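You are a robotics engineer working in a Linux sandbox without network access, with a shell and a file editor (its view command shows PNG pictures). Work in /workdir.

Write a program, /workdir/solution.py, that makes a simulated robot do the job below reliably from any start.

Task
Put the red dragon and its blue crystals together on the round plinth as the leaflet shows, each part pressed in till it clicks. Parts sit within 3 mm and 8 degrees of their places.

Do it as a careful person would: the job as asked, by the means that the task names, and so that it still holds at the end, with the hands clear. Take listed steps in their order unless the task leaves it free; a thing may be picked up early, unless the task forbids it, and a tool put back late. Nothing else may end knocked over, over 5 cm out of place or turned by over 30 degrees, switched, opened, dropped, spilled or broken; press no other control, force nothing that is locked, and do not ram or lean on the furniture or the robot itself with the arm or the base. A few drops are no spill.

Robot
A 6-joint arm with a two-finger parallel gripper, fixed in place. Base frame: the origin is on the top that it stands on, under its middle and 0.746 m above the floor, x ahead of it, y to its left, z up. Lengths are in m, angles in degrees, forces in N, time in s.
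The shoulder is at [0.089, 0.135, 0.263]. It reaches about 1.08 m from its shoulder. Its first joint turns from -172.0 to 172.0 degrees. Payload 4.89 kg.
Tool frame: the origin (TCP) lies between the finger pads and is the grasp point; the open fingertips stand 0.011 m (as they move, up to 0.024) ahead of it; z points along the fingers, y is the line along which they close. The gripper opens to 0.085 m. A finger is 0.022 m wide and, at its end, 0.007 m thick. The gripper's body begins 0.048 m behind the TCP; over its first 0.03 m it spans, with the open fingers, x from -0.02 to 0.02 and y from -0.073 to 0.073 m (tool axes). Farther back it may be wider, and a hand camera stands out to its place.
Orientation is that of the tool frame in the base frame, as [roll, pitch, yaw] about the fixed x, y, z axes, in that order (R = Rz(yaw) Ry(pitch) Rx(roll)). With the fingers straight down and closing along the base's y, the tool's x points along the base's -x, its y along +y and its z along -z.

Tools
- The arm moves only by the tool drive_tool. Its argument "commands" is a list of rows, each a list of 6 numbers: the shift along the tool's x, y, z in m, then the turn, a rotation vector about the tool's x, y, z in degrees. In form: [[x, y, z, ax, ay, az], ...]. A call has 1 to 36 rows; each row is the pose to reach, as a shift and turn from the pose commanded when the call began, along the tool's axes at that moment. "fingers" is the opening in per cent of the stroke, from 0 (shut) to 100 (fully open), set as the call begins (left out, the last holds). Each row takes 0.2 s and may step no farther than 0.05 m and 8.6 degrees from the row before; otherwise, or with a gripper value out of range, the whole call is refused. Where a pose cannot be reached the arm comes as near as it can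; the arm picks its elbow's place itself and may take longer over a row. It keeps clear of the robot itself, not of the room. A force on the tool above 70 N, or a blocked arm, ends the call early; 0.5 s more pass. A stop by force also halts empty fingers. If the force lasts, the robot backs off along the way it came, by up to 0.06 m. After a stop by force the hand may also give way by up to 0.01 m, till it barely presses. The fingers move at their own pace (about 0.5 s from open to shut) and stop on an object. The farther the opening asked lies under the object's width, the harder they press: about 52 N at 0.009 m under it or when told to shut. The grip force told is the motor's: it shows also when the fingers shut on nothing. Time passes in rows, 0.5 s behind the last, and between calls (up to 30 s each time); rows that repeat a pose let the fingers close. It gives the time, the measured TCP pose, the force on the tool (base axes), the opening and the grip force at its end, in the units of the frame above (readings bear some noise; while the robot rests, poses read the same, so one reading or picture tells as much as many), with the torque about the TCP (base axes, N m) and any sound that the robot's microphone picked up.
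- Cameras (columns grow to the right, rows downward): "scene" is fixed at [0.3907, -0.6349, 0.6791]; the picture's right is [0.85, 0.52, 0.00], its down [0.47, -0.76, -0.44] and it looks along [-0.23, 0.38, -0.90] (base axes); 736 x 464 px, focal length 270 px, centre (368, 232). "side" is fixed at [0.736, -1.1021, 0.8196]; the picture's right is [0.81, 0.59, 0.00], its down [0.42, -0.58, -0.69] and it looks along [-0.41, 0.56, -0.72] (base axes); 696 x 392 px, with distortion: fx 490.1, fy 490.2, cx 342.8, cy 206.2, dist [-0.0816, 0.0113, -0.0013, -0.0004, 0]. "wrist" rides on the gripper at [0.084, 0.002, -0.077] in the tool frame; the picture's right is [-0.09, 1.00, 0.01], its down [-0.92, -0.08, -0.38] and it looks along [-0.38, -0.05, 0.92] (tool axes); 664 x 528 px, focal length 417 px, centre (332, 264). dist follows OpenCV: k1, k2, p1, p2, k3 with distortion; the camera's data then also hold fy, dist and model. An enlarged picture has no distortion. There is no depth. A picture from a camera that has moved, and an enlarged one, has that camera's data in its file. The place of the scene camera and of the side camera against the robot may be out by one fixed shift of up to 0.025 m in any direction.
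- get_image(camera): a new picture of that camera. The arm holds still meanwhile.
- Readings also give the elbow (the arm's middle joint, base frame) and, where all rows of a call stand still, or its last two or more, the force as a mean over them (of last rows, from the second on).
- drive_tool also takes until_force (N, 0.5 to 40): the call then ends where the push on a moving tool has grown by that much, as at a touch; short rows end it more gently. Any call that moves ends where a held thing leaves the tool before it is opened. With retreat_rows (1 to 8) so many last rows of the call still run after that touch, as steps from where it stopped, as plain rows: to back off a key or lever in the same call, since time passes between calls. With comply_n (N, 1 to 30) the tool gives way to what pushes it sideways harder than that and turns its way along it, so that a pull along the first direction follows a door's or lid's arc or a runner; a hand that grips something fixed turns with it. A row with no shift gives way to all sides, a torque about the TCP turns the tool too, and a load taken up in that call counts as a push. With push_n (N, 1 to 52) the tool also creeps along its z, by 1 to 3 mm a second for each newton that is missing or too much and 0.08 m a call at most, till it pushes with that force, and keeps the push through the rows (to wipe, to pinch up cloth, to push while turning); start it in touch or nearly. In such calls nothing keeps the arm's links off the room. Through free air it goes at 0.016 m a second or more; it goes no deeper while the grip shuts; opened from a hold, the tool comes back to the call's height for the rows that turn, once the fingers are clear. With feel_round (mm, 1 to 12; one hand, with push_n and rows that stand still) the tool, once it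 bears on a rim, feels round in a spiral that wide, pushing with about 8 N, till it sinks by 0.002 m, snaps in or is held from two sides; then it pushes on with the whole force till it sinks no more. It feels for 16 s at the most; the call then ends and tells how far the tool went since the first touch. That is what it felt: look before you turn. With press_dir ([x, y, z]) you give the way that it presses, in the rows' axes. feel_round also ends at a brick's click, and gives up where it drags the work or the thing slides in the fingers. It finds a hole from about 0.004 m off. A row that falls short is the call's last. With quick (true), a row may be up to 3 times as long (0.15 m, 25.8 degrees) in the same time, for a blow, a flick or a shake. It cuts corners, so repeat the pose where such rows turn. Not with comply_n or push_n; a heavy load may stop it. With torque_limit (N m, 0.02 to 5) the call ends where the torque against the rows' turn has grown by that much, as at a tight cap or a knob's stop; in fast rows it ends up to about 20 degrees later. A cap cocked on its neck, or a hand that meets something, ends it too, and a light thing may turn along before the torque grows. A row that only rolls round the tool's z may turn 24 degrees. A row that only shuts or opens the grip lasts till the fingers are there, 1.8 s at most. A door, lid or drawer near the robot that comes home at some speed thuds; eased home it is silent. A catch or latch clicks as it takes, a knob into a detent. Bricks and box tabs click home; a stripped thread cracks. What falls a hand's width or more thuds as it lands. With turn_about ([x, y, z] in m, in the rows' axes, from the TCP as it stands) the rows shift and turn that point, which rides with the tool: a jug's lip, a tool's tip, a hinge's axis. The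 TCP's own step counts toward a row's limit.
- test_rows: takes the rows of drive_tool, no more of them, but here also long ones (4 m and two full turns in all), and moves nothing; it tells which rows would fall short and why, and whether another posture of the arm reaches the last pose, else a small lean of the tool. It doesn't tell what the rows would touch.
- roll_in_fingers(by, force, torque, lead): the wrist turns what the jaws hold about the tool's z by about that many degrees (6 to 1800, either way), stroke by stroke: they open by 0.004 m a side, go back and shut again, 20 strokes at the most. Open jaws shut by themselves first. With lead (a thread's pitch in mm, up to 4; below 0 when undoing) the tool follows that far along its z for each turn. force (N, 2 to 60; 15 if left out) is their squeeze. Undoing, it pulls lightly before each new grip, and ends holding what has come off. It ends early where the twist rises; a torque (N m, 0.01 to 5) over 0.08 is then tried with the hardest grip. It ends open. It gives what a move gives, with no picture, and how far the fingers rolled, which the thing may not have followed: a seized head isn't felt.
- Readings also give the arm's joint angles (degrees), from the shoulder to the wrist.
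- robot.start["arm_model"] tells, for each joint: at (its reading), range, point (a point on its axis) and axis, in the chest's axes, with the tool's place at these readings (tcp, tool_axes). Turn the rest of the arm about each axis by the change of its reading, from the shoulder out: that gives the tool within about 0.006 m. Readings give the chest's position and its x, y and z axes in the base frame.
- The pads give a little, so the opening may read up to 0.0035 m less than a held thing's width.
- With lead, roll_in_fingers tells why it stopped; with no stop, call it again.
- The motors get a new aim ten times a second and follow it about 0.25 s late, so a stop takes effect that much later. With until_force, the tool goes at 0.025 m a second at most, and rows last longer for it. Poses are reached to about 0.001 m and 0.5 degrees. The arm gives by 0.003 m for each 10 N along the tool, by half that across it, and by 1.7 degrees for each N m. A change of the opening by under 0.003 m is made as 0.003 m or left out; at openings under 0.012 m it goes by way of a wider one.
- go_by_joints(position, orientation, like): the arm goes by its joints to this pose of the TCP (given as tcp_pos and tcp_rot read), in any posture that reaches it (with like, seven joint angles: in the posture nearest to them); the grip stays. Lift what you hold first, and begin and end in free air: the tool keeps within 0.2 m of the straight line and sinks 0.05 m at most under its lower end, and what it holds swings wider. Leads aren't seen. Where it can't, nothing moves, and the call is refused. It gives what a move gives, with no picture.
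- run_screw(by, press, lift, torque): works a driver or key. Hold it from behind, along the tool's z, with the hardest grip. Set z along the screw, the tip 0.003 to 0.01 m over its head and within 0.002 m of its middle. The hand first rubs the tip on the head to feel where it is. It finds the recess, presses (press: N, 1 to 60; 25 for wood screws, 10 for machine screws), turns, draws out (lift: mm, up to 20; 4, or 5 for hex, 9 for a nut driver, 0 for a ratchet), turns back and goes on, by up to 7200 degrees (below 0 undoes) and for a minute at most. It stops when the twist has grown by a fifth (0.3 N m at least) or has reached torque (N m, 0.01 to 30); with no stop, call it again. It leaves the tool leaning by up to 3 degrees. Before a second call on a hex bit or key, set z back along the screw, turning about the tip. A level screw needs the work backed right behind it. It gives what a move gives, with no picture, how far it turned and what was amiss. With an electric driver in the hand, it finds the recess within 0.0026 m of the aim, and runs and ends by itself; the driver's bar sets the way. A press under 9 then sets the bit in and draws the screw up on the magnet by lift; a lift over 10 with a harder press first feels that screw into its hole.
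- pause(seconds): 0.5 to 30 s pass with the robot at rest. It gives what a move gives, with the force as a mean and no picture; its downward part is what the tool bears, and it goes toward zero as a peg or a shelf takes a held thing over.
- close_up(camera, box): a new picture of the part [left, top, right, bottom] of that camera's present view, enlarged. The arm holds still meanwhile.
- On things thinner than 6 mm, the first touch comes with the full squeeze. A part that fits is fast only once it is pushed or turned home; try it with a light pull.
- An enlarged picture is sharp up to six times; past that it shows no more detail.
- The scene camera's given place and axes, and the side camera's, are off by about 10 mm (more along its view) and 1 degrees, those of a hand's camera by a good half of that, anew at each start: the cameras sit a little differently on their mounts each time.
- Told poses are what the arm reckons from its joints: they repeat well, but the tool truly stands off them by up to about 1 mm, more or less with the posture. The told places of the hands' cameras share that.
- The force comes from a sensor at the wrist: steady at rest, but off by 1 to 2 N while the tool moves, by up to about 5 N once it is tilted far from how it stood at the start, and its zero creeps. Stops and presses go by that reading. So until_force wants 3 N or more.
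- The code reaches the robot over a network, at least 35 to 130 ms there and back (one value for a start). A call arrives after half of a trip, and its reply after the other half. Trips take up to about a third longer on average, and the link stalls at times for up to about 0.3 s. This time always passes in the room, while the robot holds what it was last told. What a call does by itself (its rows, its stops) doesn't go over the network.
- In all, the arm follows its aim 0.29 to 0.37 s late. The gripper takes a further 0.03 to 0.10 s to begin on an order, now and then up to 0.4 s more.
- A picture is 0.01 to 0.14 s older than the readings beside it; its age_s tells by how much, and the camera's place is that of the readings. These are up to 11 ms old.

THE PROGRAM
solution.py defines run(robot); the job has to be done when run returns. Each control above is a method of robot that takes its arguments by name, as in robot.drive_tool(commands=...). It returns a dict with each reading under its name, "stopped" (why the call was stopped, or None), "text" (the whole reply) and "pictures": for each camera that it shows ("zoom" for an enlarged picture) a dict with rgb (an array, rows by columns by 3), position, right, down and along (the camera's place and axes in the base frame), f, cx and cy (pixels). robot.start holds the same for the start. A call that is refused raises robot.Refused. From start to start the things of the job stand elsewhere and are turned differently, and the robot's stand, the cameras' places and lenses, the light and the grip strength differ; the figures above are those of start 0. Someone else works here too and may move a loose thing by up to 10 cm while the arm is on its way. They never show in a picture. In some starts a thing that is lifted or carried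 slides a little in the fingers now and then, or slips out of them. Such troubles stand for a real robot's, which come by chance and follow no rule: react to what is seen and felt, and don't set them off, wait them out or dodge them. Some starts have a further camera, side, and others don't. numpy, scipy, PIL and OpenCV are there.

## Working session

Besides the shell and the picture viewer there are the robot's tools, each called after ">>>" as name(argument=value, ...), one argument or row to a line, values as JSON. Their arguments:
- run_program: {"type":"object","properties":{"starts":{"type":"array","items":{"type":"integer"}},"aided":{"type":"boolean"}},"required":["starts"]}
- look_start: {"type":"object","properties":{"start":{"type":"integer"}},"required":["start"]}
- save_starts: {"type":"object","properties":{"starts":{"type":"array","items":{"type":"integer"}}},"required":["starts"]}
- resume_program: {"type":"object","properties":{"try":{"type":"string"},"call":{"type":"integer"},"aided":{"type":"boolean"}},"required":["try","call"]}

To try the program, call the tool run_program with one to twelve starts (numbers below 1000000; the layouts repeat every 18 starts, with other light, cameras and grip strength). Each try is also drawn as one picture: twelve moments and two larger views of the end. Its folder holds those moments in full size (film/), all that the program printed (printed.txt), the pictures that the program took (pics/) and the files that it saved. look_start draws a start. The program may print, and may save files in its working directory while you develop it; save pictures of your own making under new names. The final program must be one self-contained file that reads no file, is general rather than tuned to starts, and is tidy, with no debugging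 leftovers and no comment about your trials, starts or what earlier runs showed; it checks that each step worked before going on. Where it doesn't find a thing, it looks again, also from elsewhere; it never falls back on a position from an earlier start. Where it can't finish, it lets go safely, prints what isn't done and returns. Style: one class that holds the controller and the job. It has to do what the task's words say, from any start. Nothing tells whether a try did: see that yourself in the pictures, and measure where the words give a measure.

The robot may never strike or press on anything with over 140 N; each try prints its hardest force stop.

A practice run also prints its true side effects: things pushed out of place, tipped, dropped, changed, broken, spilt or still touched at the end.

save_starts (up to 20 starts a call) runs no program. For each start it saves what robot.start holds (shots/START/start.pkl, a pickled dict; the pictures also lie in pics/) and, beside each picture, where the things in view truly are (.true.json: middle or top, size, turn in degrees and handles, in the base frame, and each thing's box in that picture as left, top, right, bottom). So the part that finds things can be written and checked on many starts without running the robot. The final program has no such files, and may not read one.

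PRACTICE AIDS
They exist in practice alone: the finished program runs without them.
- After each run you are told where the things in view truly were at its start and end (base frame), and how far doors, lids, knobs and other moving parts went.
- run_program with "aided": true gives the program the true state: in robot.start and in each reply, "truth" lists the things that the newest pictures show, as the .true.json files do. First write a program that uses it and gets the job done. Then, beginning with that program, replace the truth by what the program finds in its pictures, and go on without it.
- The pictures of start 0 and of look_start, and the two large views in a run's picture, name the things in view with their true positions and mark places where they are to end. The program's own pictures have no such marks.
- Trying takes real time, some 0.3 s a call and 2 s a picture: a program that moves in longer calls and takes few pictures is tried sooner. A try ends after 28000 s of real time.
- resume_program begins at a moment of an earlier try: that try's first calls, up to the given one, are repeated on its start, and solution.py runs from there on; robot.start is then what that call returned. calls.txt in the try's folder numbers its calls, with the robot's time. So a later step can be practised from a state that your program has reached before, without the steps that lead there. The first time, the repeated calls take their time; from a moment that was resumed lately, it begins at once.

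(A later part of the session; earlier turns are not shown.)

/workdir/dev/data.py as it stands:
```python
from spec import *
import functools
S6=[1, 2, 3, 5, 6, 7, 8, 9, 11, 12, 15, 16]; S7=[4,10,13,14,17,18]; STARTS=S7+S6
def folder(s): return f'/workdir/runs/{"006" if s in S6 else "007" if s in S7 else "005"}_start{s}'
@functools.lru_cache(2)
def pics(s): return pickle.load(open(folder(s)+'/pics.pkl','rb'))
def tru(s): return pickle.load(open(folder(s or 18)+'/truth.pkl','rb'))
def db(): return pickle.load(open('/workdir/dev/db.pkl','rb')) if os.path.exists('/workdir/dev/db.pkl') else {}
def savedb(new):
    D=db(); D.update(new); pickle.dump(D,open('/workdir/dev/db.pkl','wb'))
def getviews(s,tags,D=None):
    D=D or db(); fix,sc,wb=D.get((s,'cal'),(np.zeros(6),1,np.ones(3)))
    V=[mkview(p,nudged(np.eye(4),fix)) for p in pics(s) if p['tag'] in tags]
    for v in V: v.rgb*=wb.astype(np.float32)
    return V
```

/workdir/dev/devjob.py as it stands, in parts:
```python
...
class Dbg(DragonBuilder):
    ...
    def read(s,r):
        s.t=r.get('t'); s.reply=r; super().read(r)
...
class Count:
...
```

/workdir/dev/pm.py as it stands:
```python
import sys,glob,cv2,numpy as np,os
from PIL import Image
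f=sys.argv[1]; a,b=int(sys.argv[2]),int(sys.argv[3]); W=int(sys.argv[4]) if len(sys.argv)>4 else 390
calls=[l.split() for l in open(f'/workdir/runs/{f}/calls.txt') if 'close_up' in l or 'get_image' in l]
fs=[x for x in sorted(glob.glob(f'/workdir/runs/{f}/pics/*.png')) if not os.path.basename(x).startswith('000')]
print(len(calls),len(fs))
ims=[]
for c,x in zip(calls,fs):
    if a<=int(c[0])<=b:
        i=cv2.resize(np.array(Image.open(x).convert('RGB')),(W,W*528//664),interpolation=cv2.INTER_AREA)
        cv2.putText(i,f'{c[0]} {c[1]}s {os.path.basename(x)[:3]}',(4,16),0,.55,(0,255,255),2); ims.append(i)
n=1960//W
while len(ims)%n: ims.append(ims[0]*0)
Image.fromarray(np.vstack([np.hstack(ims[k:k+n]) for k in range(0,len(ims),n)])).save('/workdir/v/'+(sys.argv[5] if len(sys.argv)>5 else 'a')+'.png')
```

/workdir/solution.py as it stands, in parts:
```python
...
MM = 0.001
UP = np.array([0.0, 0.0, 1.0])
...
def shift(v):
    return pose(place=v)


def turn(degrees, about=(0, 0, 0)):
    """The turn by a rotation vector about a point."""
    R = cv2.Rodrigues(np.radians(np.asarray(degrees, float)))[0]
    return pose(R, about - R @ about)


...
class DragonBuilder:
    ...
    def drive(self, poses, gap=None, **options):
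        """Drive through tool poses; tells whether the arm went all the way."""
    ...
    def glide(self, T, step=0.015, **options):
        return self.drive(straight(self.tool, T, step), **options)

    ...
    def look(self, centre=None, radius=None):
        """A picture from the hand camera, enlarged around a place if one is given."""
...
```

View /workdir/v/a.png

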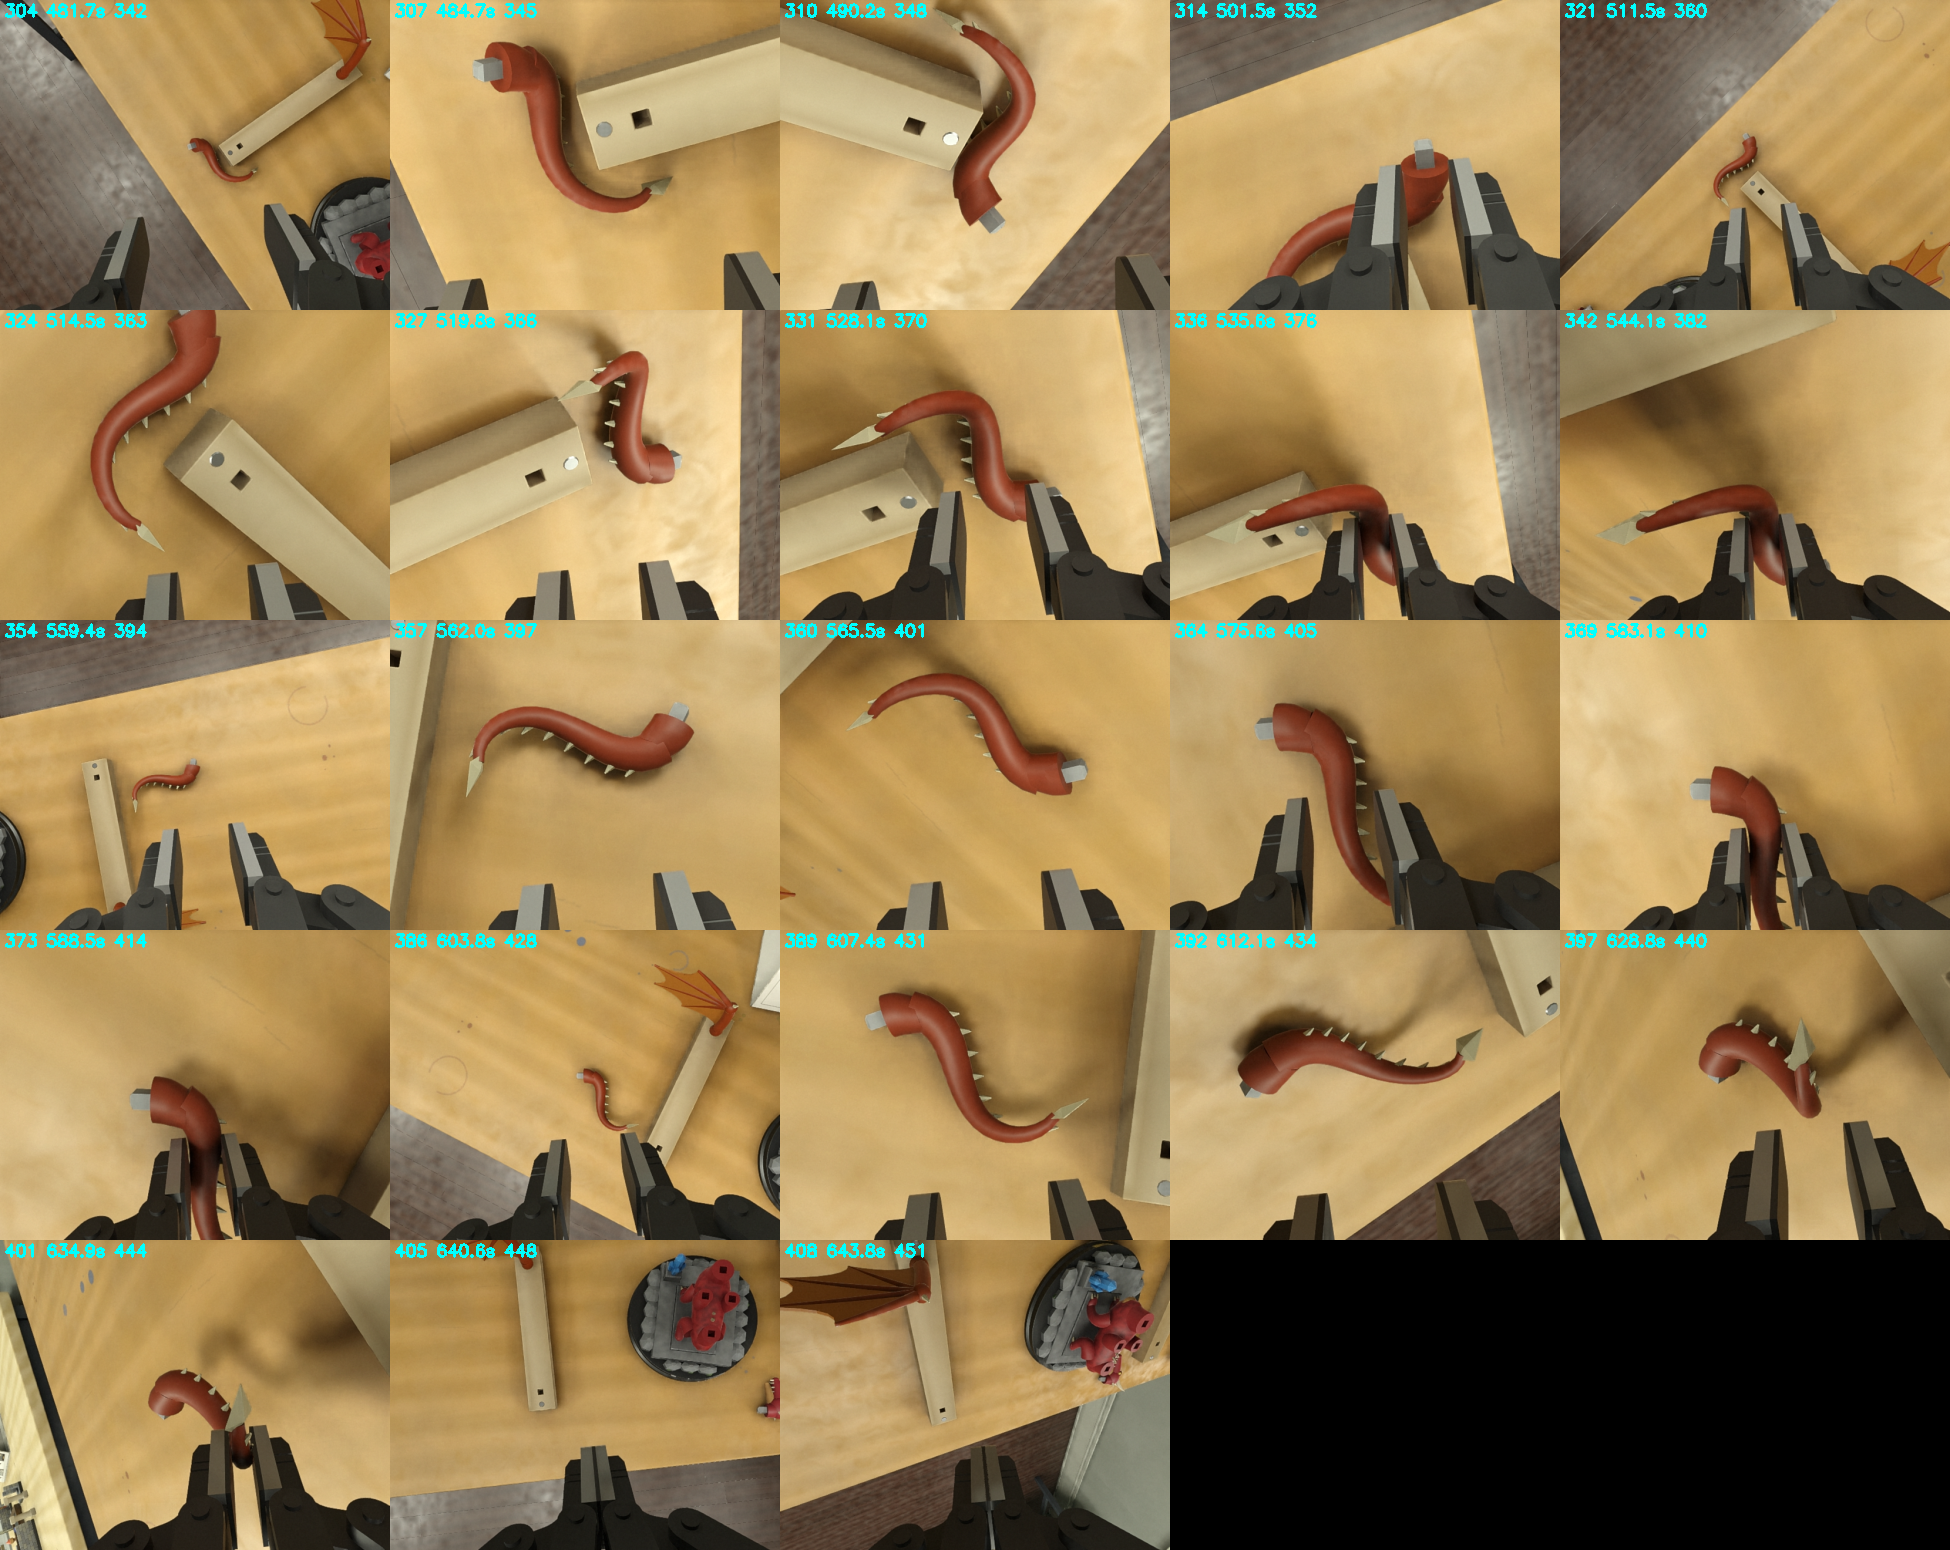

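View /workdir/v/b.png

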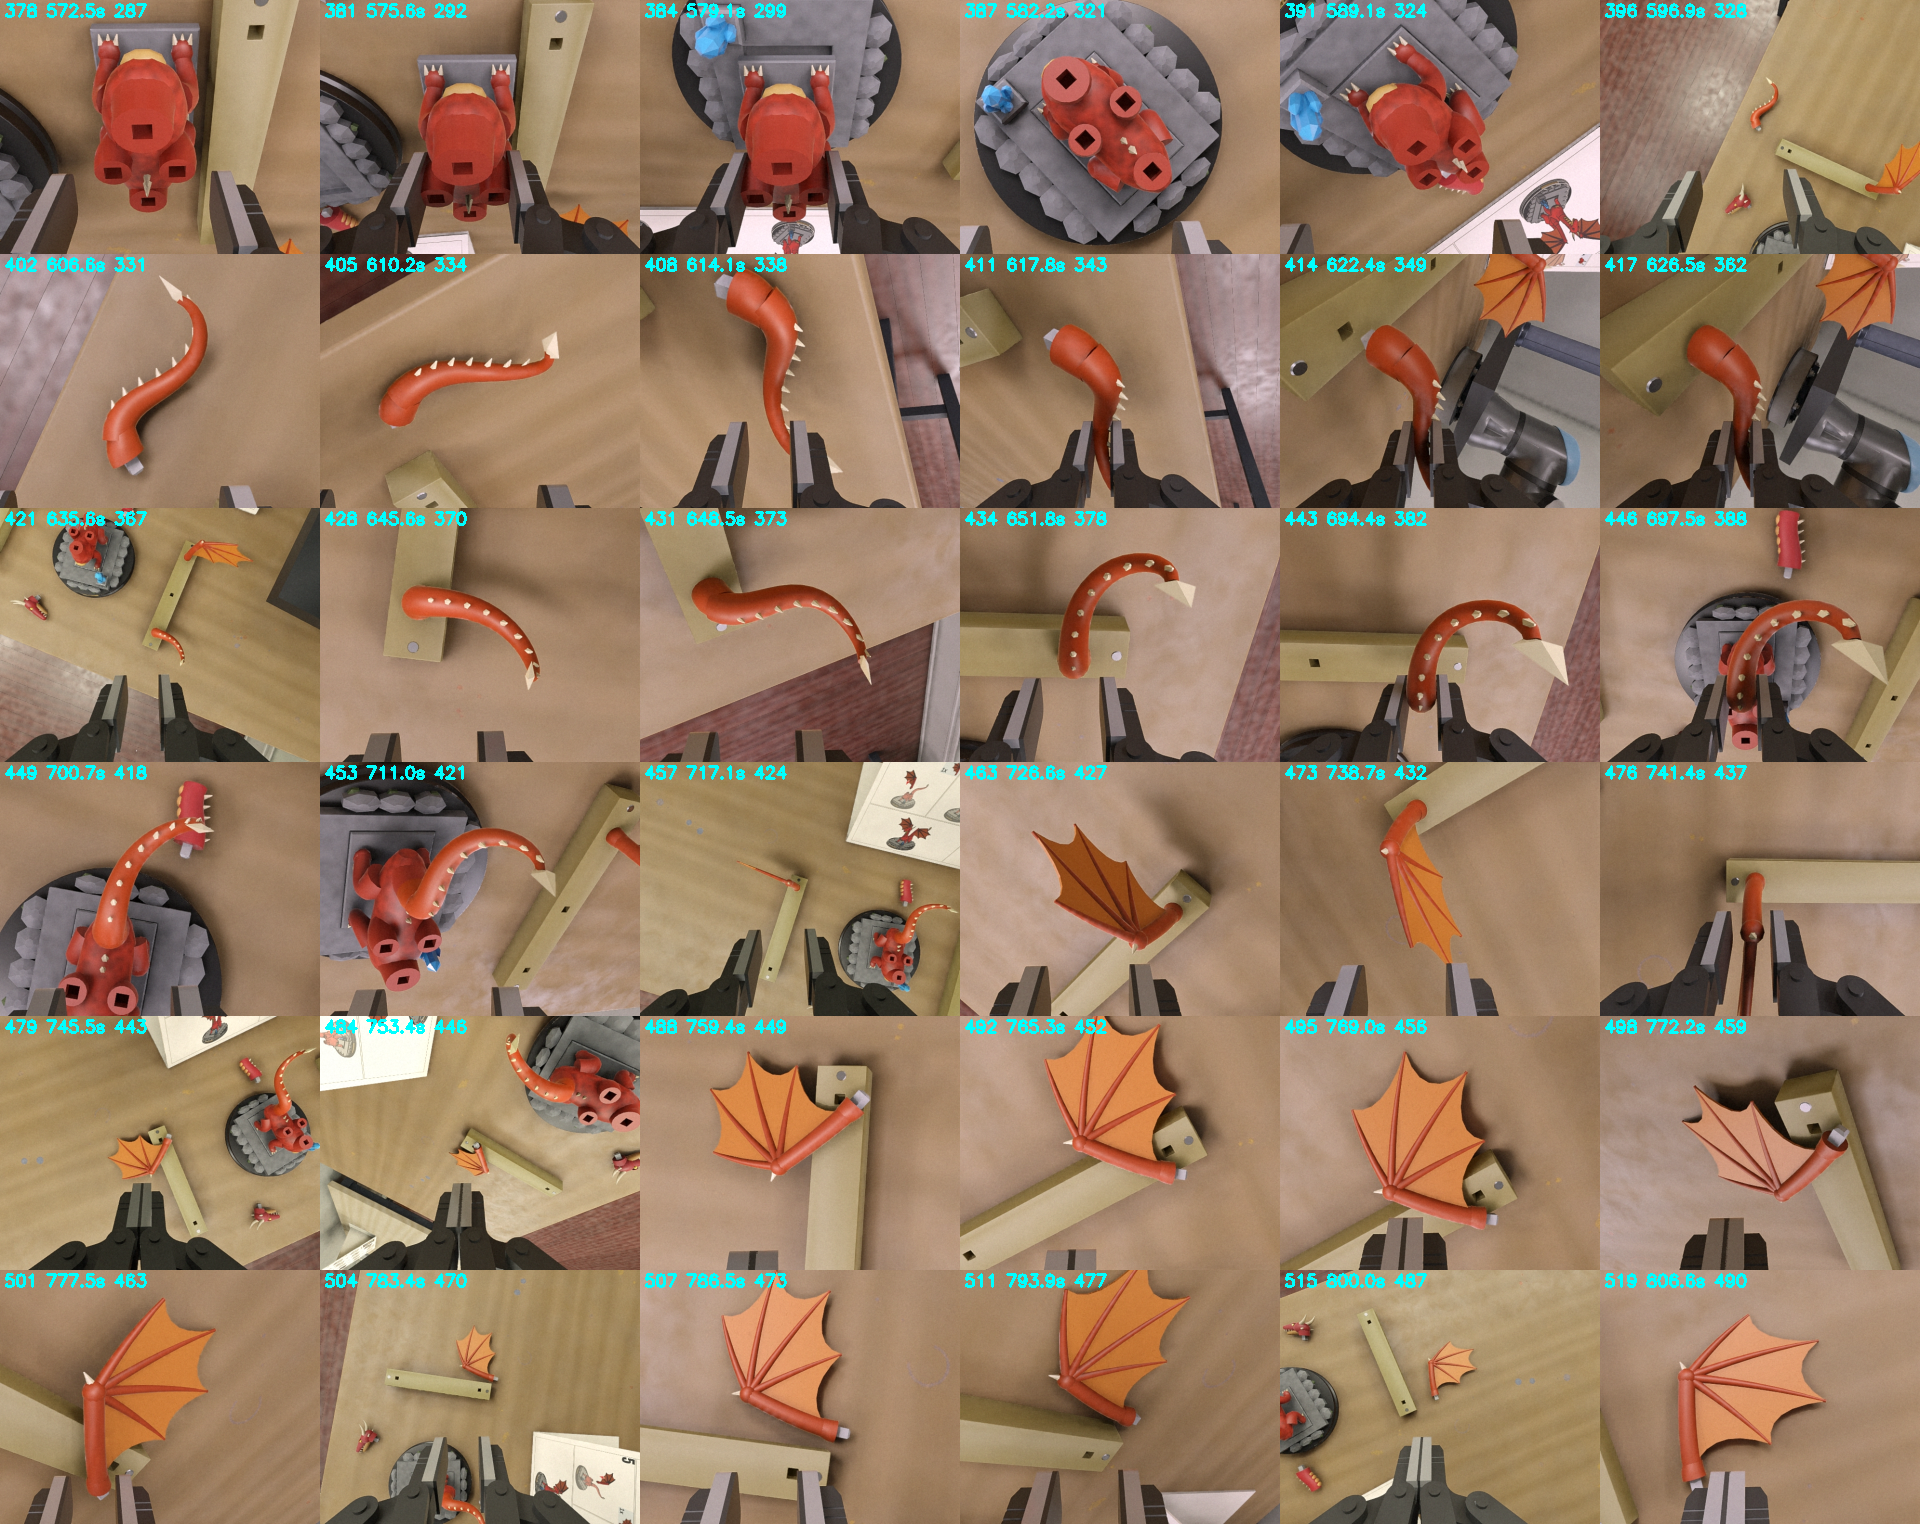

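```bash
cd /workdir && sed -i "s|sorted(glob.glob(f'/workdir/runs/{f}/pics/\*.png'))|sorted(glob.glob(f'/workdir/runs/{f}/pics/*.png'),key=lambda x:int(os.path.basename(x).split('_')[0]))|" dev/pm.py && python3 dev/pm.py 056_start338 425 600 320 b; sed -n '/^# -* grasps and regrasps/,/^# -* finding things/p' solution.py
```

```text
269 269
# ---------------------------------------------------------------- grasps and regrasps

OPEN = 0.085
PLAY = 8 * MM
STAND_OFF = 0.035


def round_holds(a, b, width, cost, sides=range(0, 180, 20)):
    """Holds from many sides on the middle of a round limb that runs from a to b."""
    along = unit(np.subtract(b, a))
    across = unit([1, 0, 0] - along * along[0])
    return [(np.add(a, b) / 2, moved(turn(along * k), across), width, cost, False) for k in sides]


# Where a part can be held: middle, closing line, width (mm), cost, and whether the hold can press it home.
PEG_HOLDS = [((0, 0, -7), axis, 7.5, 5, False) for axis in ((1, 0, 0), (0, 1, 0))]
HOLDS = {
    "crystal": [((0, 0, z), axis, 21, cost, True) for axis in ((1, 0, 0), (0, 1, 0)) for z, cost in ((11, 0), (16.5, 0.7))]
               + round_holds((0, 0, 37), (0, 0, 45), 10.5, 3) + [((0, 0, 25), (0, 0, 1), 50, 5, False)],
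    "body": [((0, -2.1, 63), (1, 0, 0), 46.5, 0, True)] + [hold for x in BOTH for hold in (
        ((16 * x, -2.1, 67), (0, 1, 0), 16, 1, False), ((17 * x, -2.1, 35.7), (0, 0, 1), 71.4, 1, False),
        ((24 * x, 39, 4.7), (0, 0, 1), 9.5, 4, False))],
    "tail": [((0, 0.5, 7), (1, 0, 0), 20.5, 0, True)] + round_holds((0, 0, 2), (0, 1, 12), 20.5, 1, (-40, -20, 20, 40))
            + round_holds((1, 21, 23.3), (3.5, 35.6, 23.1), 15.4, 0.5, (*range(-90, 61, 15), 84))
            + round_holds((3, 35.6, 23), (9, 49.1, 23.4), 13.4, 3)
            + round_holds((22.5, 63, 29.5), (36, 67.5, 45), 10, 6.5, (-40, -20, 0))
            + round_holds((9.2, 49.7, 23), (21.4, 62.4, 29.2), 11.4, 12) + PEG_HOLDS,
    "neck": [((0, -8.3, 38), (1, 0, 0), 19.5, 0, True), ((0, -8.3, 38), (0, 1, 0), 19.5, 0.5, True),
             ((0, -4, 21), (1, 0, 0), 21.3, 0.5, True), ((0, -4.6, 23), (0, 1, 0.3), 20.3, 1, True),
             ((0, -2, 18), (0, 0, 1), 56.7, 3, False)]
            + round_holds((0, -3, 18), (0, -6, 28), 21, 4) + PEG_HOLDS,
    "head": [((0, -3.5, 14), (1, 0, 0), 25, 0, True), ((0, -18, 14), (0, 1, -0.1), 58.3, 2, False)]
            + round_holds((0, -22, 16), (0, -40, 14.2), 14, 2) + PEG_HOLDS
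            + [hold for x in BOTH for hold in round_holds((8.5 * x, 8, 25), (10.4 * x, 16, 32.7), 5.2, 4)],
}
for wing, x in zip(WINGS, (-1, 1)):
    HOLDS[wing] = [((4.5 * x, 0.8, 39), (0, 1, 0), 13, 0, True), ((10 * x, 0, 62), (0, 1, 0), 12.3, 2, False),
                   ((0, 0, 3), (1, 0, 0), 16, 2, False)] + PEG_HOLDS
    HOLDS[wing] += round_holds((2.8 * x, 0.7, 28), (6.4 * x, 0.8, 48), 13, 2)

# Which way is up, in a part's axes, when it rests on a table.
RESTS = {
    "crystal": [(0, 0, 1), (1, 0, 0), (-1, 0, 0), (0, 1, 0), (0, -1, 0)],
    "body": [(0, 0, 1), (0.99, 0, -0.15), (-0.99, 0, -0.15)],
    "tail": [(0.96, -0.26, 0.1), (0.77, -0.1, -0.62)],
    "neck": [(0.99, -0.08, -0.09), (-0.99, -0.08, -0.09), (0, -0.96, -0.29)],
    "head": [(0.94, 0.19, 0.27), (-0.94, 0.19, 0.27), (0.97, 0.18, -0.15), (-0.97, 0.18, -0.15)],
    **{wing: [(0.08 * x, -1, -0.04), (-0.16 * x, 0.99, 0)] for wing, x in zip(WINGS, (-1, 1))},
}


@cache
def bulk_of(name, scale):
    """Points on a part, without its small trimmings."""
    solids = [solid for solid in filled(SOLIDS[name])
              if solid[1] != YELLOW and not (solid[1] == IVORY and len(solid[3]) == 2)]
    return surface(mesh_of(solids, scale), 1.5 * MM)


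@cache
def grasps_of(name, scale):
    """Every way to hold a part: the tool's pose in the part's axes, the width, the cost and the hold's number."""
    cloud, found = cloud_of(bulk_of(name, scale), 1.5 * MM), []
    on_pad = [(depth, 0) for depth in (2, 3.2, 4.4, 5.5, 6.8, 9, 13)] + [
        (depth, aside * side) for depth, aside in ((2, 8), (3, 4), (5, 6), (7, 4), (10, 7)) for side in BOTH]
    roll, depth, aside = np.array([(np.radians(roll), *place) for roll in range(0, 360, 15) for place in on_pad]).T
    for number, (middle, axis, width, cost, firm) in enumerate(HOLDS[name]):
        y, width = unit(axis), width * scale * MM
        down = unit(np.cross(y, np.cross(y, [1e-3, 0, 1])))
        z = np.outer(np.cos(roll), down) + np.outer(np.sin(roll), np.cross(y, down))
        T = np.tile(np.eye(4), (len(z), 1, 1))
        T[:, :3, :3] = np.stack([np.cross(y, z), y + 0 * z, z], -1)
        T[:, :3, 3] = (np.multiply(middle, scale) + T[:, :3, 0] * aside[:, None] + z * depth[:, None]) * MM
        T[:, :3, 3] -= z * fingertip(width)
        keep = np.arange(len(T))
        for play, back, least in ((0, 0, -1.6), (PLAY, 0, -0.3), (PLAY, 0.01, 1), (PLAY, 0.025, 1)):
            balls = carried(T[keep] @ shift(-back * UP), hand_balls(width + play))
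            keep = keep[distance_to(cloud, balls, 2 * MM) > least * MM]
        cost = cost + 9 * np.exp(-(np.minimum(depth, 11 - abs(aside)) / 4.7) ** 2) + 0.04 * abs(aside)
        # The camera, on the tool's x side, sees little of a part that hangs away from it.
        shown = ((shape_of(name, scale).heart - T[:, :3, 3]) * T[:, :3, 0]).sum(1) / MM
        for side in BOTH:
            blind = firm * np.clip(-0.15 * side * shown - 1.8, 0, 2)
            found += [(T[k] * [side, side, 1, 1], width, cost[k] + blind[k], firm, number) for k in keep]
    return Record(**dict(zip(("pose", "width", "cost", "firm", "hold"), map(np.array, zip(*found)))))


def hold_costs(room, place, grips, widths, thorough):
    """How awkward it is to hold a part at a place in each way; only thorough costs regard what stands around."""
    T = place @ grips
    slack = joint_room(joints_at(T))
    cost = np.where(slack > 1, (angle(T[:, :3, 2], -UP) / 60) ** 3 + 2 * np.exp(-abs(slack) / 8), np.inf)
    cost[T[:, 2, 2] > 0.1] = np.inf
    for width in np.unique(widths):
        some = np.flatnonzero((widths == width) & (cost < np.inf))
        balls = hand_balls(width + PLAY) + [0, 0, fingertip(width) - fingertip(width + PLAY), 0]
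        clear = (T[some, 2, :3] @ balls[:, :3].T - balls[:, 3]).min(1) + T[some, 2, 3] - room.table
        for rise, back in ((0, 0), (0, STAND_OFF), (0.025, 0), (0, 0.015), (0.012, 0)) if thorough else ():
            free = clear > MM
            beside = shift(rise * UP) @ T[some[free]] @ shift(-back * UP)
            clear[free] = np.minimum(clear[free], clearance(room, beside, balls, 8 * MM))
        cost[some] += np.where(clear > MM, 2 * np.exp((1 - np.clip(clear / MM, 1, 8)) / 2), np.inf)
    return cost


def plan_moves(room, grasps, start, places, fit_to_end, doubts):
    """Find the cheapest chain of grasps and places that takes a part from its start to a place that is a goal.

    Returns each first grasp's total cost, and notes at each place the cost that is left from there."""
    first = hold_costs(room, start, grasps.pose, grasps.width, True) + grasps.cost + doubts
    goals, fees = np.flatnonzero([place.goal for place in places]), np.array([place.fee for place in places])
    if np.isinf(first).all() or not len(goals):
        return first + np.inf
    costs = np.array([hold_costs(room, place.pose, grasps.pose, grasps.width, False) for place in places], np.float32)
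    checked = set()
    while True:
        ending = costs[goals] + fees[goals, None]
        holding, target = np.where(fit_to_end, ending.min(0), np.inf), goals[ending.argmin(0)]
        done = np.ones(len(target), bool)
        for _ in range(5):
            taking = costs + (holding + grasps.cost + doubts + 3).astype(np.float32)
            left = taking.min(1) + fees
            putting = costs + left[:, None].astype(np.float32)
            better = putting.min(0) < holding
            holding, target = np.minimum(holding, putting.min(0)), np.where(better, putting.argmin(0), target)
            done &= ~better
        chain = [(first + holding).argmin()]
        while len(chain) < 6 and not done[chain[-1]]:
            chain.append(taking[target[chain[-1]]].argmin())
        unchecked = set(target[chain]) - checked
        if not unchecked or np.isinf(first + holding).all():
            for place, cost in zip(places, left):
                place.left = cost
            return first + holding
        for k in unchecked:
            costs[k] = hold_costs(room, places[k].pose, grasps.pose, grasps.width, True)
        checked |= unchecked


# ---------------------------------------------------------------- finding things in wide pictures
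```

View /workdir/v/b.png

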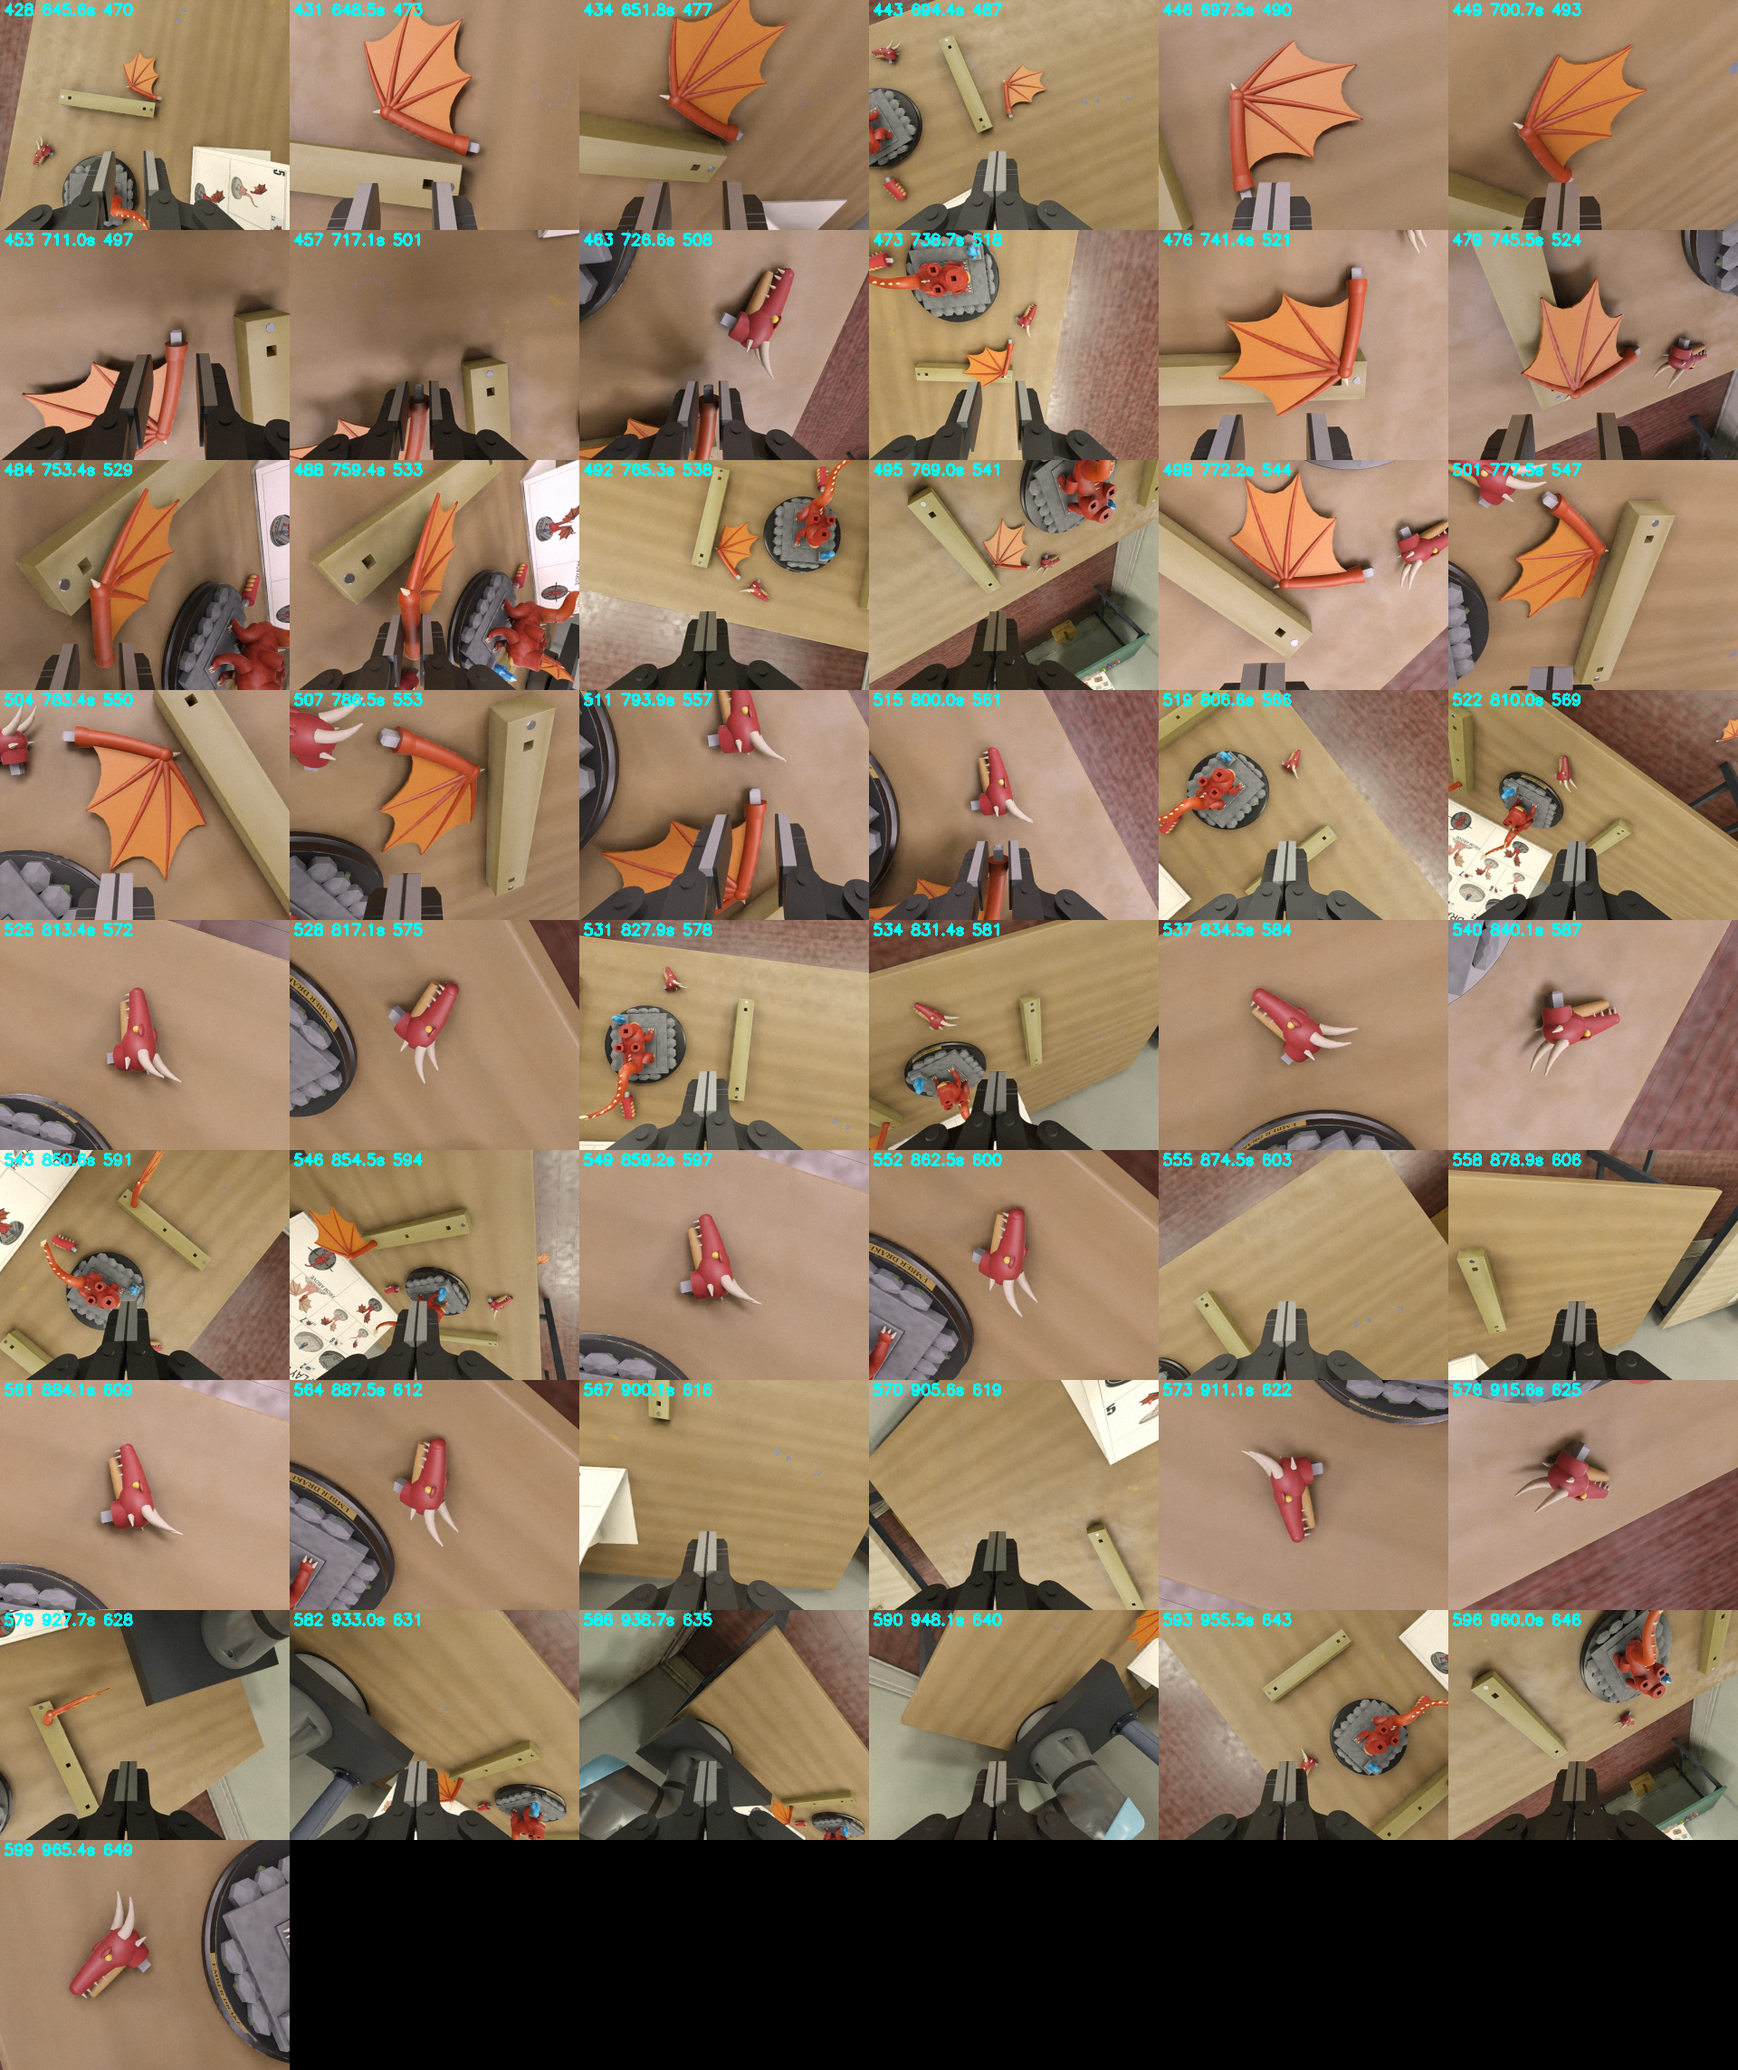

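```bash
cd /workdir && sed -n '508,520p' runs/056_start338/calls.txt; cat > dev/x_grip.py <<'EOF'
import sys; sys.path.insert(0,'/workdir/dev')
from devjob import *
def run(robot):
    under=float(open('/workdir/dev/param.txt').read())
    r=robot.get_image(camera='wrist'); st=dict(robot.start,pictures=r['pictures'])
    c=Count(robot); c.start=st; d=Dbg(c)
    def show(w): print(w,'t',d.t,'gap',d.gap/MM,'grip',d.reply['gripper_force'],d.tool[:3,3].round(3),str(d.reply.get('stopped'))[:60])
    show('start')
    if under: d.drive([d.tool]*6,d.gap-under*MM); show('eased')
    d.glide(shift(.025*UP)@d.tool,.005); show('lifted'); d.look()
    T=shift([-.04,.04,.05])@turn([0,0,25],d.tool[:3,3])@d.tool
    d.glide(T,.008); show('moved'); d.look()
    d.glide(shift([-.03,0,0])@d.tool,.004); show('moved'); d.look()
EOF
cp dev/x_grip.py solution.py; echo 0 > dev/param.txt
```

```text
508 790.5 s drive_tool
509 793.0 s drive_tool
510 793.9 s drive_tool
511 793.9 s close_up
512 796.5 s drive_tool
513 798.0 s drive_tool
514 799.9 s drive_tool
515 800.0 s close_up
516 803.9 s drive_tool
517 805.7 s drive_tool
518 806.5 s drive_tool
519 806.6 s get_image
520 809.1 s drive_tool
```

>>> resume_program(
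  try="056_start336",
  call=399,
  aided=true,
)

```text
start 336: the program ran to its end; ended at 640 s after 7 calls; force stops 0; side effects: none; picture: runs/057_start336/film.png
truly, at the start (base frame, m): dragon plinth middle [0.299, -0.49, 0.012], turned -100.0 degrees; crystal cluster middle [0.383, -0.18, 0.008], turned 17.0 degrees; dragon body middle [0.391, -0.836, 0.024], turned -5.0 degrees; dragon tail middle [0.419, -0.7, 0.011], turned 163.0 degrees; dragon wing middle [0.216, -0.765, 0.067], turned 93.0 degrees; dragon wing middle [0.187, -0.281, 0.067], turned 93.0 degrees; dragon neck middle [0.417, -0.222, 0.008], turned -37.0 degrees; dragon head middle [0.421, -0.383, 0.008], turned -131.0 degrees; leaflet middle [-0.001, -0.513, 0.126], turned 108.0 degrees
truly, at the end (base frame, m): dragon plinth middle [0.299, -0.49, 0.012], turned -100.0 degrees; crystal cluster middle [0.242, -0.518, 0.043], turned 80.0 degrees; dragon body middle [0.308, -0.491, 0.056], turned -100.0 degrees; dragon tail middle [0.387, -0.761, 0.02], turned -90.0 degrees; dragon wing middle [0.216, -0.765, 0.067], turned 93.0 degrees; dragon wing middle [0.187, -0.281, 0.067], turned 93.0 degrees; dragon neck middle [0.417, -0.222, 0.008], turned -37.0 degrees; dragon head middle [0.421, -0.383, 0.008], turned -131.0 degrees; leaflet middle [-0.001, -0.513, 0.126], turned 108.0 degrees
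start t 632.9 gap 9.2 grip 48.0 [ 0.408 -0.764  0.033] None
lifted t 635.0 gap 9.2 grip 47.7 [ 0.408 -0.765  0.058] None
[635s p1] stopped [0.3674, -0.7242, 0.1083] [-131.8, -9.3, 167.3] [2.4, -0.3, -4.6] [-0.43, 0.37, -0.21] stopped in row 10: the held thing left the tool; the commanded pose is now the measured one
moved t 637.9 gap 0.0 grip 38.5 [ 0.367 -0.724  0.108] stopped in row 10: the held thing left the tool; the command
[638s p1] TRUE dragon tail [ 0.369 -0.794 0.044] -> [ 0.388 -0.758 0.021] -93.0 76
moved t 640.3 gap 0.0 grip 38.7 [ 0.338 -0.725  0.108] None
```

```bash
cd /workdir && echo 3.8 > dev/param.txt
```

```text
(no output)
```

>>> resume_program(
  try="056_start336",
  call=399,
  aided=true,
)

```text
start 336: the program ran to its end; ended at 642 s after 8 calls; force stops 0; side effects: drake tail is still touched; picture: runs/058_start336/film.png
truly, at the start (base frame, m): dragon plinth middle [0.299, -0.49, 0.012], turned -100.0 degrees; crystal cluster middle [0.383, -0.18, 0.008], turned 17.0 degrees; dragon body middle [0.391, -0.836, 0.024], turned -5.0 degrees; dragon tail middle [0.419, -0.7, 0.011], turned 163.0 degrees; dragon wing middle [0.216, -0.765, 0.067], turned 93.0 degrees; dragon wing middle [0.187, -0.281, 0.067], turned 93.0 degrees; dragon neck middle [0.417, -0.222, 0.008], turned -37.0 degrees; dragon head middle [0.421, -0.383, 0.008], turned -131.0 degrees; leaflet middle [-0.001, -0.513, 0.126], turned 108.0 degrees
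truly, at the end (base frame, m): dragon plinth middle [0.299, -0.49, 0.012], turned -100.0 degrees; crystal cluster middle [0.242, -0.518, 0.043], turned 80.0 degrees; dragon body middle [0.308, -0.491, 0.056], turned -100.0 degrees; dragon tail middle [0.314, -0.767, 0.093], turned 31.0 degrees; dragon wing middle [0.216, -0.765, 0.067], turned 93.0 degrees; dragon wing middle [0.187, -0.281, 0.067], turned 93.0 degrees; dragon neck middle [0.417, -0.222, 0.008], turned -37.0 degrees; dragon head middle [0.421, -0.383, 0.008], turned -131.0 degrees; leaflet middle [-0.001, -0.513, 0.126], turned 108.0 degrees
start t 632.9 gap 9.2 grip 48.0 [ 0.408 -0.764  0.033] None
eased t 634.9 gap 9.2 grip 20.5 [ 0.408 -0.764  0.033] None
lifted t 636.9 gap 9.2 grip 21.0 [ 0.408 -0.765  0.058] None
moved t 639.9 gap 9.2 grip 20.6 [ 0.368 -0.724  0.108] None
[640s p1] TRUE dragon tail [ 0.369 -0.794 0.044] -> [ 0.344 -0.767 0.093] 31.0 86
moved t 642.4 gap 9.2 grip 20.9 [ 0.337 -0.724  0.108] None
[642s p2] TRUE dragon tail [ 0.344 -0.767 0.093] -> [ 0.314 -0.767 0.093] 31.0 86
```

```bash
cd /workdir && echo 1.0 > dev/param.txt
```

```text
(no output)
```

>>> resume_program(
  try="056_start336",
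  call=399,
  aided=true,
)

```text
start 336: the program ran to its end; ended at 642 s after 8 calls; force stops 0; side effects: drake tail is still touched; picture: runs/059_start336/film.png
truly, at the start (base frame, m): dragon plinth middle [0.299, -0.49, 0.012], turned -100.0 degrees; crystal cluster middle [0.383, -0.18, 0.008], turned 17.0 degrees; dragon body middle [0.391, -0.836, 0.024], turned -5.0 degrees; dragon tail middle [0.419, -0.7, 0.011], turned 163.0 degrees; dragon wing middle [0.216, -0.765, 0.067], turned 93.0 degrees; dragon wing middle [0.187, -0.281, 0.067], turned 93.0 degrees; dragon neck middle [0.417, -0.222, 0.008], turned -37.0 degrees; dragon head middle [0.421, -0.383, 0.008], turned -131.0 degrees; leaflet middle [-0.001, -0.513, 0.126], turned 108.0 degrees
truly, at the end (base frame, m): dragon plinth middle [0.299, -0.49, 0.012], turned -100.0 degrees; crystal cluster middle [0.242, -0.518, 0.043], turned 80.0 degrees; dragon body middle [0.308, -0.491, 0.056], turned -100.0 degrees; dragon tail middle [0.314, -0.768, 0.093], turned 28.0 degrees; dragon wing middle [0.216, -0.765, 0.067], turned 93.0 degrees; dragon wing middle [0.187, -0.281, 0.067], turned 93.0 degrees; dragon neck middle [0.417, -0.222, 0.008], turned -37.0 degrees; dragon head middle [0.421, -0.383, 0.008], turned -131.0 degrees; leaflet middle [-0.001, -0.513, 0.126], turned 108.0 degrees
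start t 632.9 gap 9.2 grip 48.0 [ 0.408 -0.764  0.033] None
eased t 634.9 gap 9.2 grip 5.0 [ 0.408 -0.764  0.033] None
lifted t 636.9 gap 9.2 grip 4.9 [ 0.408 -0.765  0.058] None
moved t 639.8 gap 9.2 grip 5.1 [ 0.367 -0.724  0.108] None
[640s p1] TRUE dragon tail [ 0.369 -0.795 0.044] -> [ 0.344 -0.768 0.093] 28.0 85
moved t 642.2 gap 9.2 grip 5.4 [ 0.337 -0.725  0.108] None
[642s p2] TRUE dragon tail [ 0.344 -0.768 0.093] -> [ 0.314 -0.768 0.093] 28.0 85
```

```bash
cd /workdir && cat > dev/slips.py <<'EOF'
import sys,re,glob,numpy as np
num=lambda s:[float(x) for x in re.findall(r'-?\d+\.?\d*(?:e-?\d+)?',s)]
for d in sorted(sum([glob.glob(f'/workdir/runs/{p}') for p in sys.argv[1:]],[])):
    try: L=open(d+'/log.txt').read().split('\n')
    except OSError: continue
    hold=None
    for i,l in enumerate(L):
        if '] grasp ' in l: hold=l.split('] grasp ')[1].split()[0]; at=None; stage='lift'
        if 'in hand' in l: stage='carry' if stage=='lift' else stage
        if 'carried to' in l: stage='after'
        if 'gripped' in l: gap=l.split('gripped ')[1].split()[0]
        if 'left the tool' in l: at=np.array(num(l.split('stopped')[1])[:3])
        if 'slipped out' in l:
            name=l.split('the ')[1].split(' slipped')[0]
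            found=next((np.array(num(m.split(name)[1])[1:4]) for m in L[i:i+40] if f'try {name} ' in m),None)
            print(d[-12:],name,'hold',hold,'gap',gap,stage,'z',None if at is None else at[2].round(2),'flew',None if at is None or found is None else round(1000*np.linalg.norm((found-at)[:2])))
EOF
python3 dev/slips.py '04*' '05*' | sort -k2,2 -s; cat dev/notes* 2>/dev/null | head; grep -n -B2 -A6 "def lift" dev/src_v5/z_job.py dev/src_v4/z_job.py dev/built_047.py | cut -c1-200
```

```text
050_start307 body hold 0 gap 38.7 carry z 0.15 flew 23
053_start313 body hold 2 gap 64.4 carry z 0.14 flew 65
053_start315 body hold 0 gap 44.0 carry z 0.15 flew 52
053_start319 body hold 1 gap 13.9 carry z 0.16 flew 92
050_start300 crystal hold 8 gap 11.0 lift z 0.05 flew 20
054_start324 crystal hold 3 gap 21.3 carry z 0.11 flew 80
054_start328 crystal hold 3 gap 19.5 carry z 0.22 flew 144
050_start303 left wing hold 0 gap 13.3 lift z 0.1 flew 88
050_start303 left wing hold 3 gap 7.1 carry z 0.07 flew 55
053_start313 left wing hold 2 gap 14.8 carry z 0.06 flew 62
054_start324 left wing hold 0 gap 13.5 lift z 0.09 flew 57
053_start313 neck hold 3 gap 20.4 lift z 0.05 flew 12
053_start313 neck hold 0 gap 18.4 carry z 0.16 flew 143
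054_start324 neck hold 0 gap 19.5 carry z 0.1 flew 55
054_start328 neck hold 3 gap 20.0 carry z 0.19 flew 59
050_start308 right wing hold 0 gap 12.4 lift z None flew None
050_start308 right wing hold 2 gap 15.1 lift z 0.08 flew 38
054_start324 right wing hold 0 gap 13.5 carry z 0.15 flew 87
053_start313 tail hold 7 gap 14.0 lift z 0.05 flew 25
053_start319 tail hold 27 gap 9.6 carry z None flew None
054_start324 tail hold 27 gap 9.6 lift z None flew None
054_start328 tail hold 27 gap 8.5 carry z 0.1 flew 134
dev/src_v5/z_job.py-542-        return views[0]
dev/src_v5/z_job.py-543-
dev/src_v5/z_job.py:544:    def lift(self):
dev/src_v5/z_job.py-545-        """Raise the held part a little, the way that is most clear.
dev/src_v5/z_job.py-546-
dev/src_v5/z_job.py-547-        Held near its middle, it gets a light grip, since a hard one flings a part that slips."""
dev/src_v5/z_job.py-548-        if self.gap > 7.5 * MM and length(self.pinch() - shape_of(self.held.name, self.scale).heart) < 0.027:
dev/src_v5/z_job.py-549-            self.set_fingers(self.gap - 3.5 * MM)
dev/src_v5/z_job.py-550-        ways = np.r_[[UP], directions(60)[:14]]
--
dev/src_v4/z_job.py-538-        return views[0]
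dev/src_v4/z_job.py-539-
dev/src_v4/z_job.py:540:    def lift(self):
dev/src_v4/z_job.py-541-        """Raise the held part a little, the way that is most clear.
dev/src_v4/z_job.py-542-
dev/src_v4/z_job.py-543-        Held near its middle, it gets a light grip, since a hard one flings a part that slips."""
dev/src_v4/z_job.py-544-        if self.gap > 7.5 * MM and length(self.pinch() - shape_of(self.held.name, self.scale).heart) < 0.027:
dev/src_v4/z_job.py-545-            self.set_fingers(self.gap - 3.5 * MM)
dev/src_v4/z_job.py-546-        ways = np.r_[[UP], directions(60)[:14]]
--
dev/built_047.py-1719-        return views[0]
dev/built_047.py-1720-
dev/built_047.py:1721:    def lift(self):
dev/built_047.py-1722-        """Raise the held part a little, the way that is most clear.
dev/built_047.py-1723-
dev/built_047.py-1724-        Held near its middle, it gets a light grip, since a hard one flings a part that slips."""
dev/built_047.py-1725-        if self.gap > 7.5 * MM and length(self.pinch() - shape_of(self.held.name, self.scale).heart) < 0.027:
dev/built_047.py-1726-            self.set_fingers(self.gap - 3.5 * MM)
dev/built_047.py-1727-        ways = np.r_[[UP], directions(60)[:14]]
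```

```bash
cd /workdir && echo 0 > dev/param.txt
```

```text
(no output)
```

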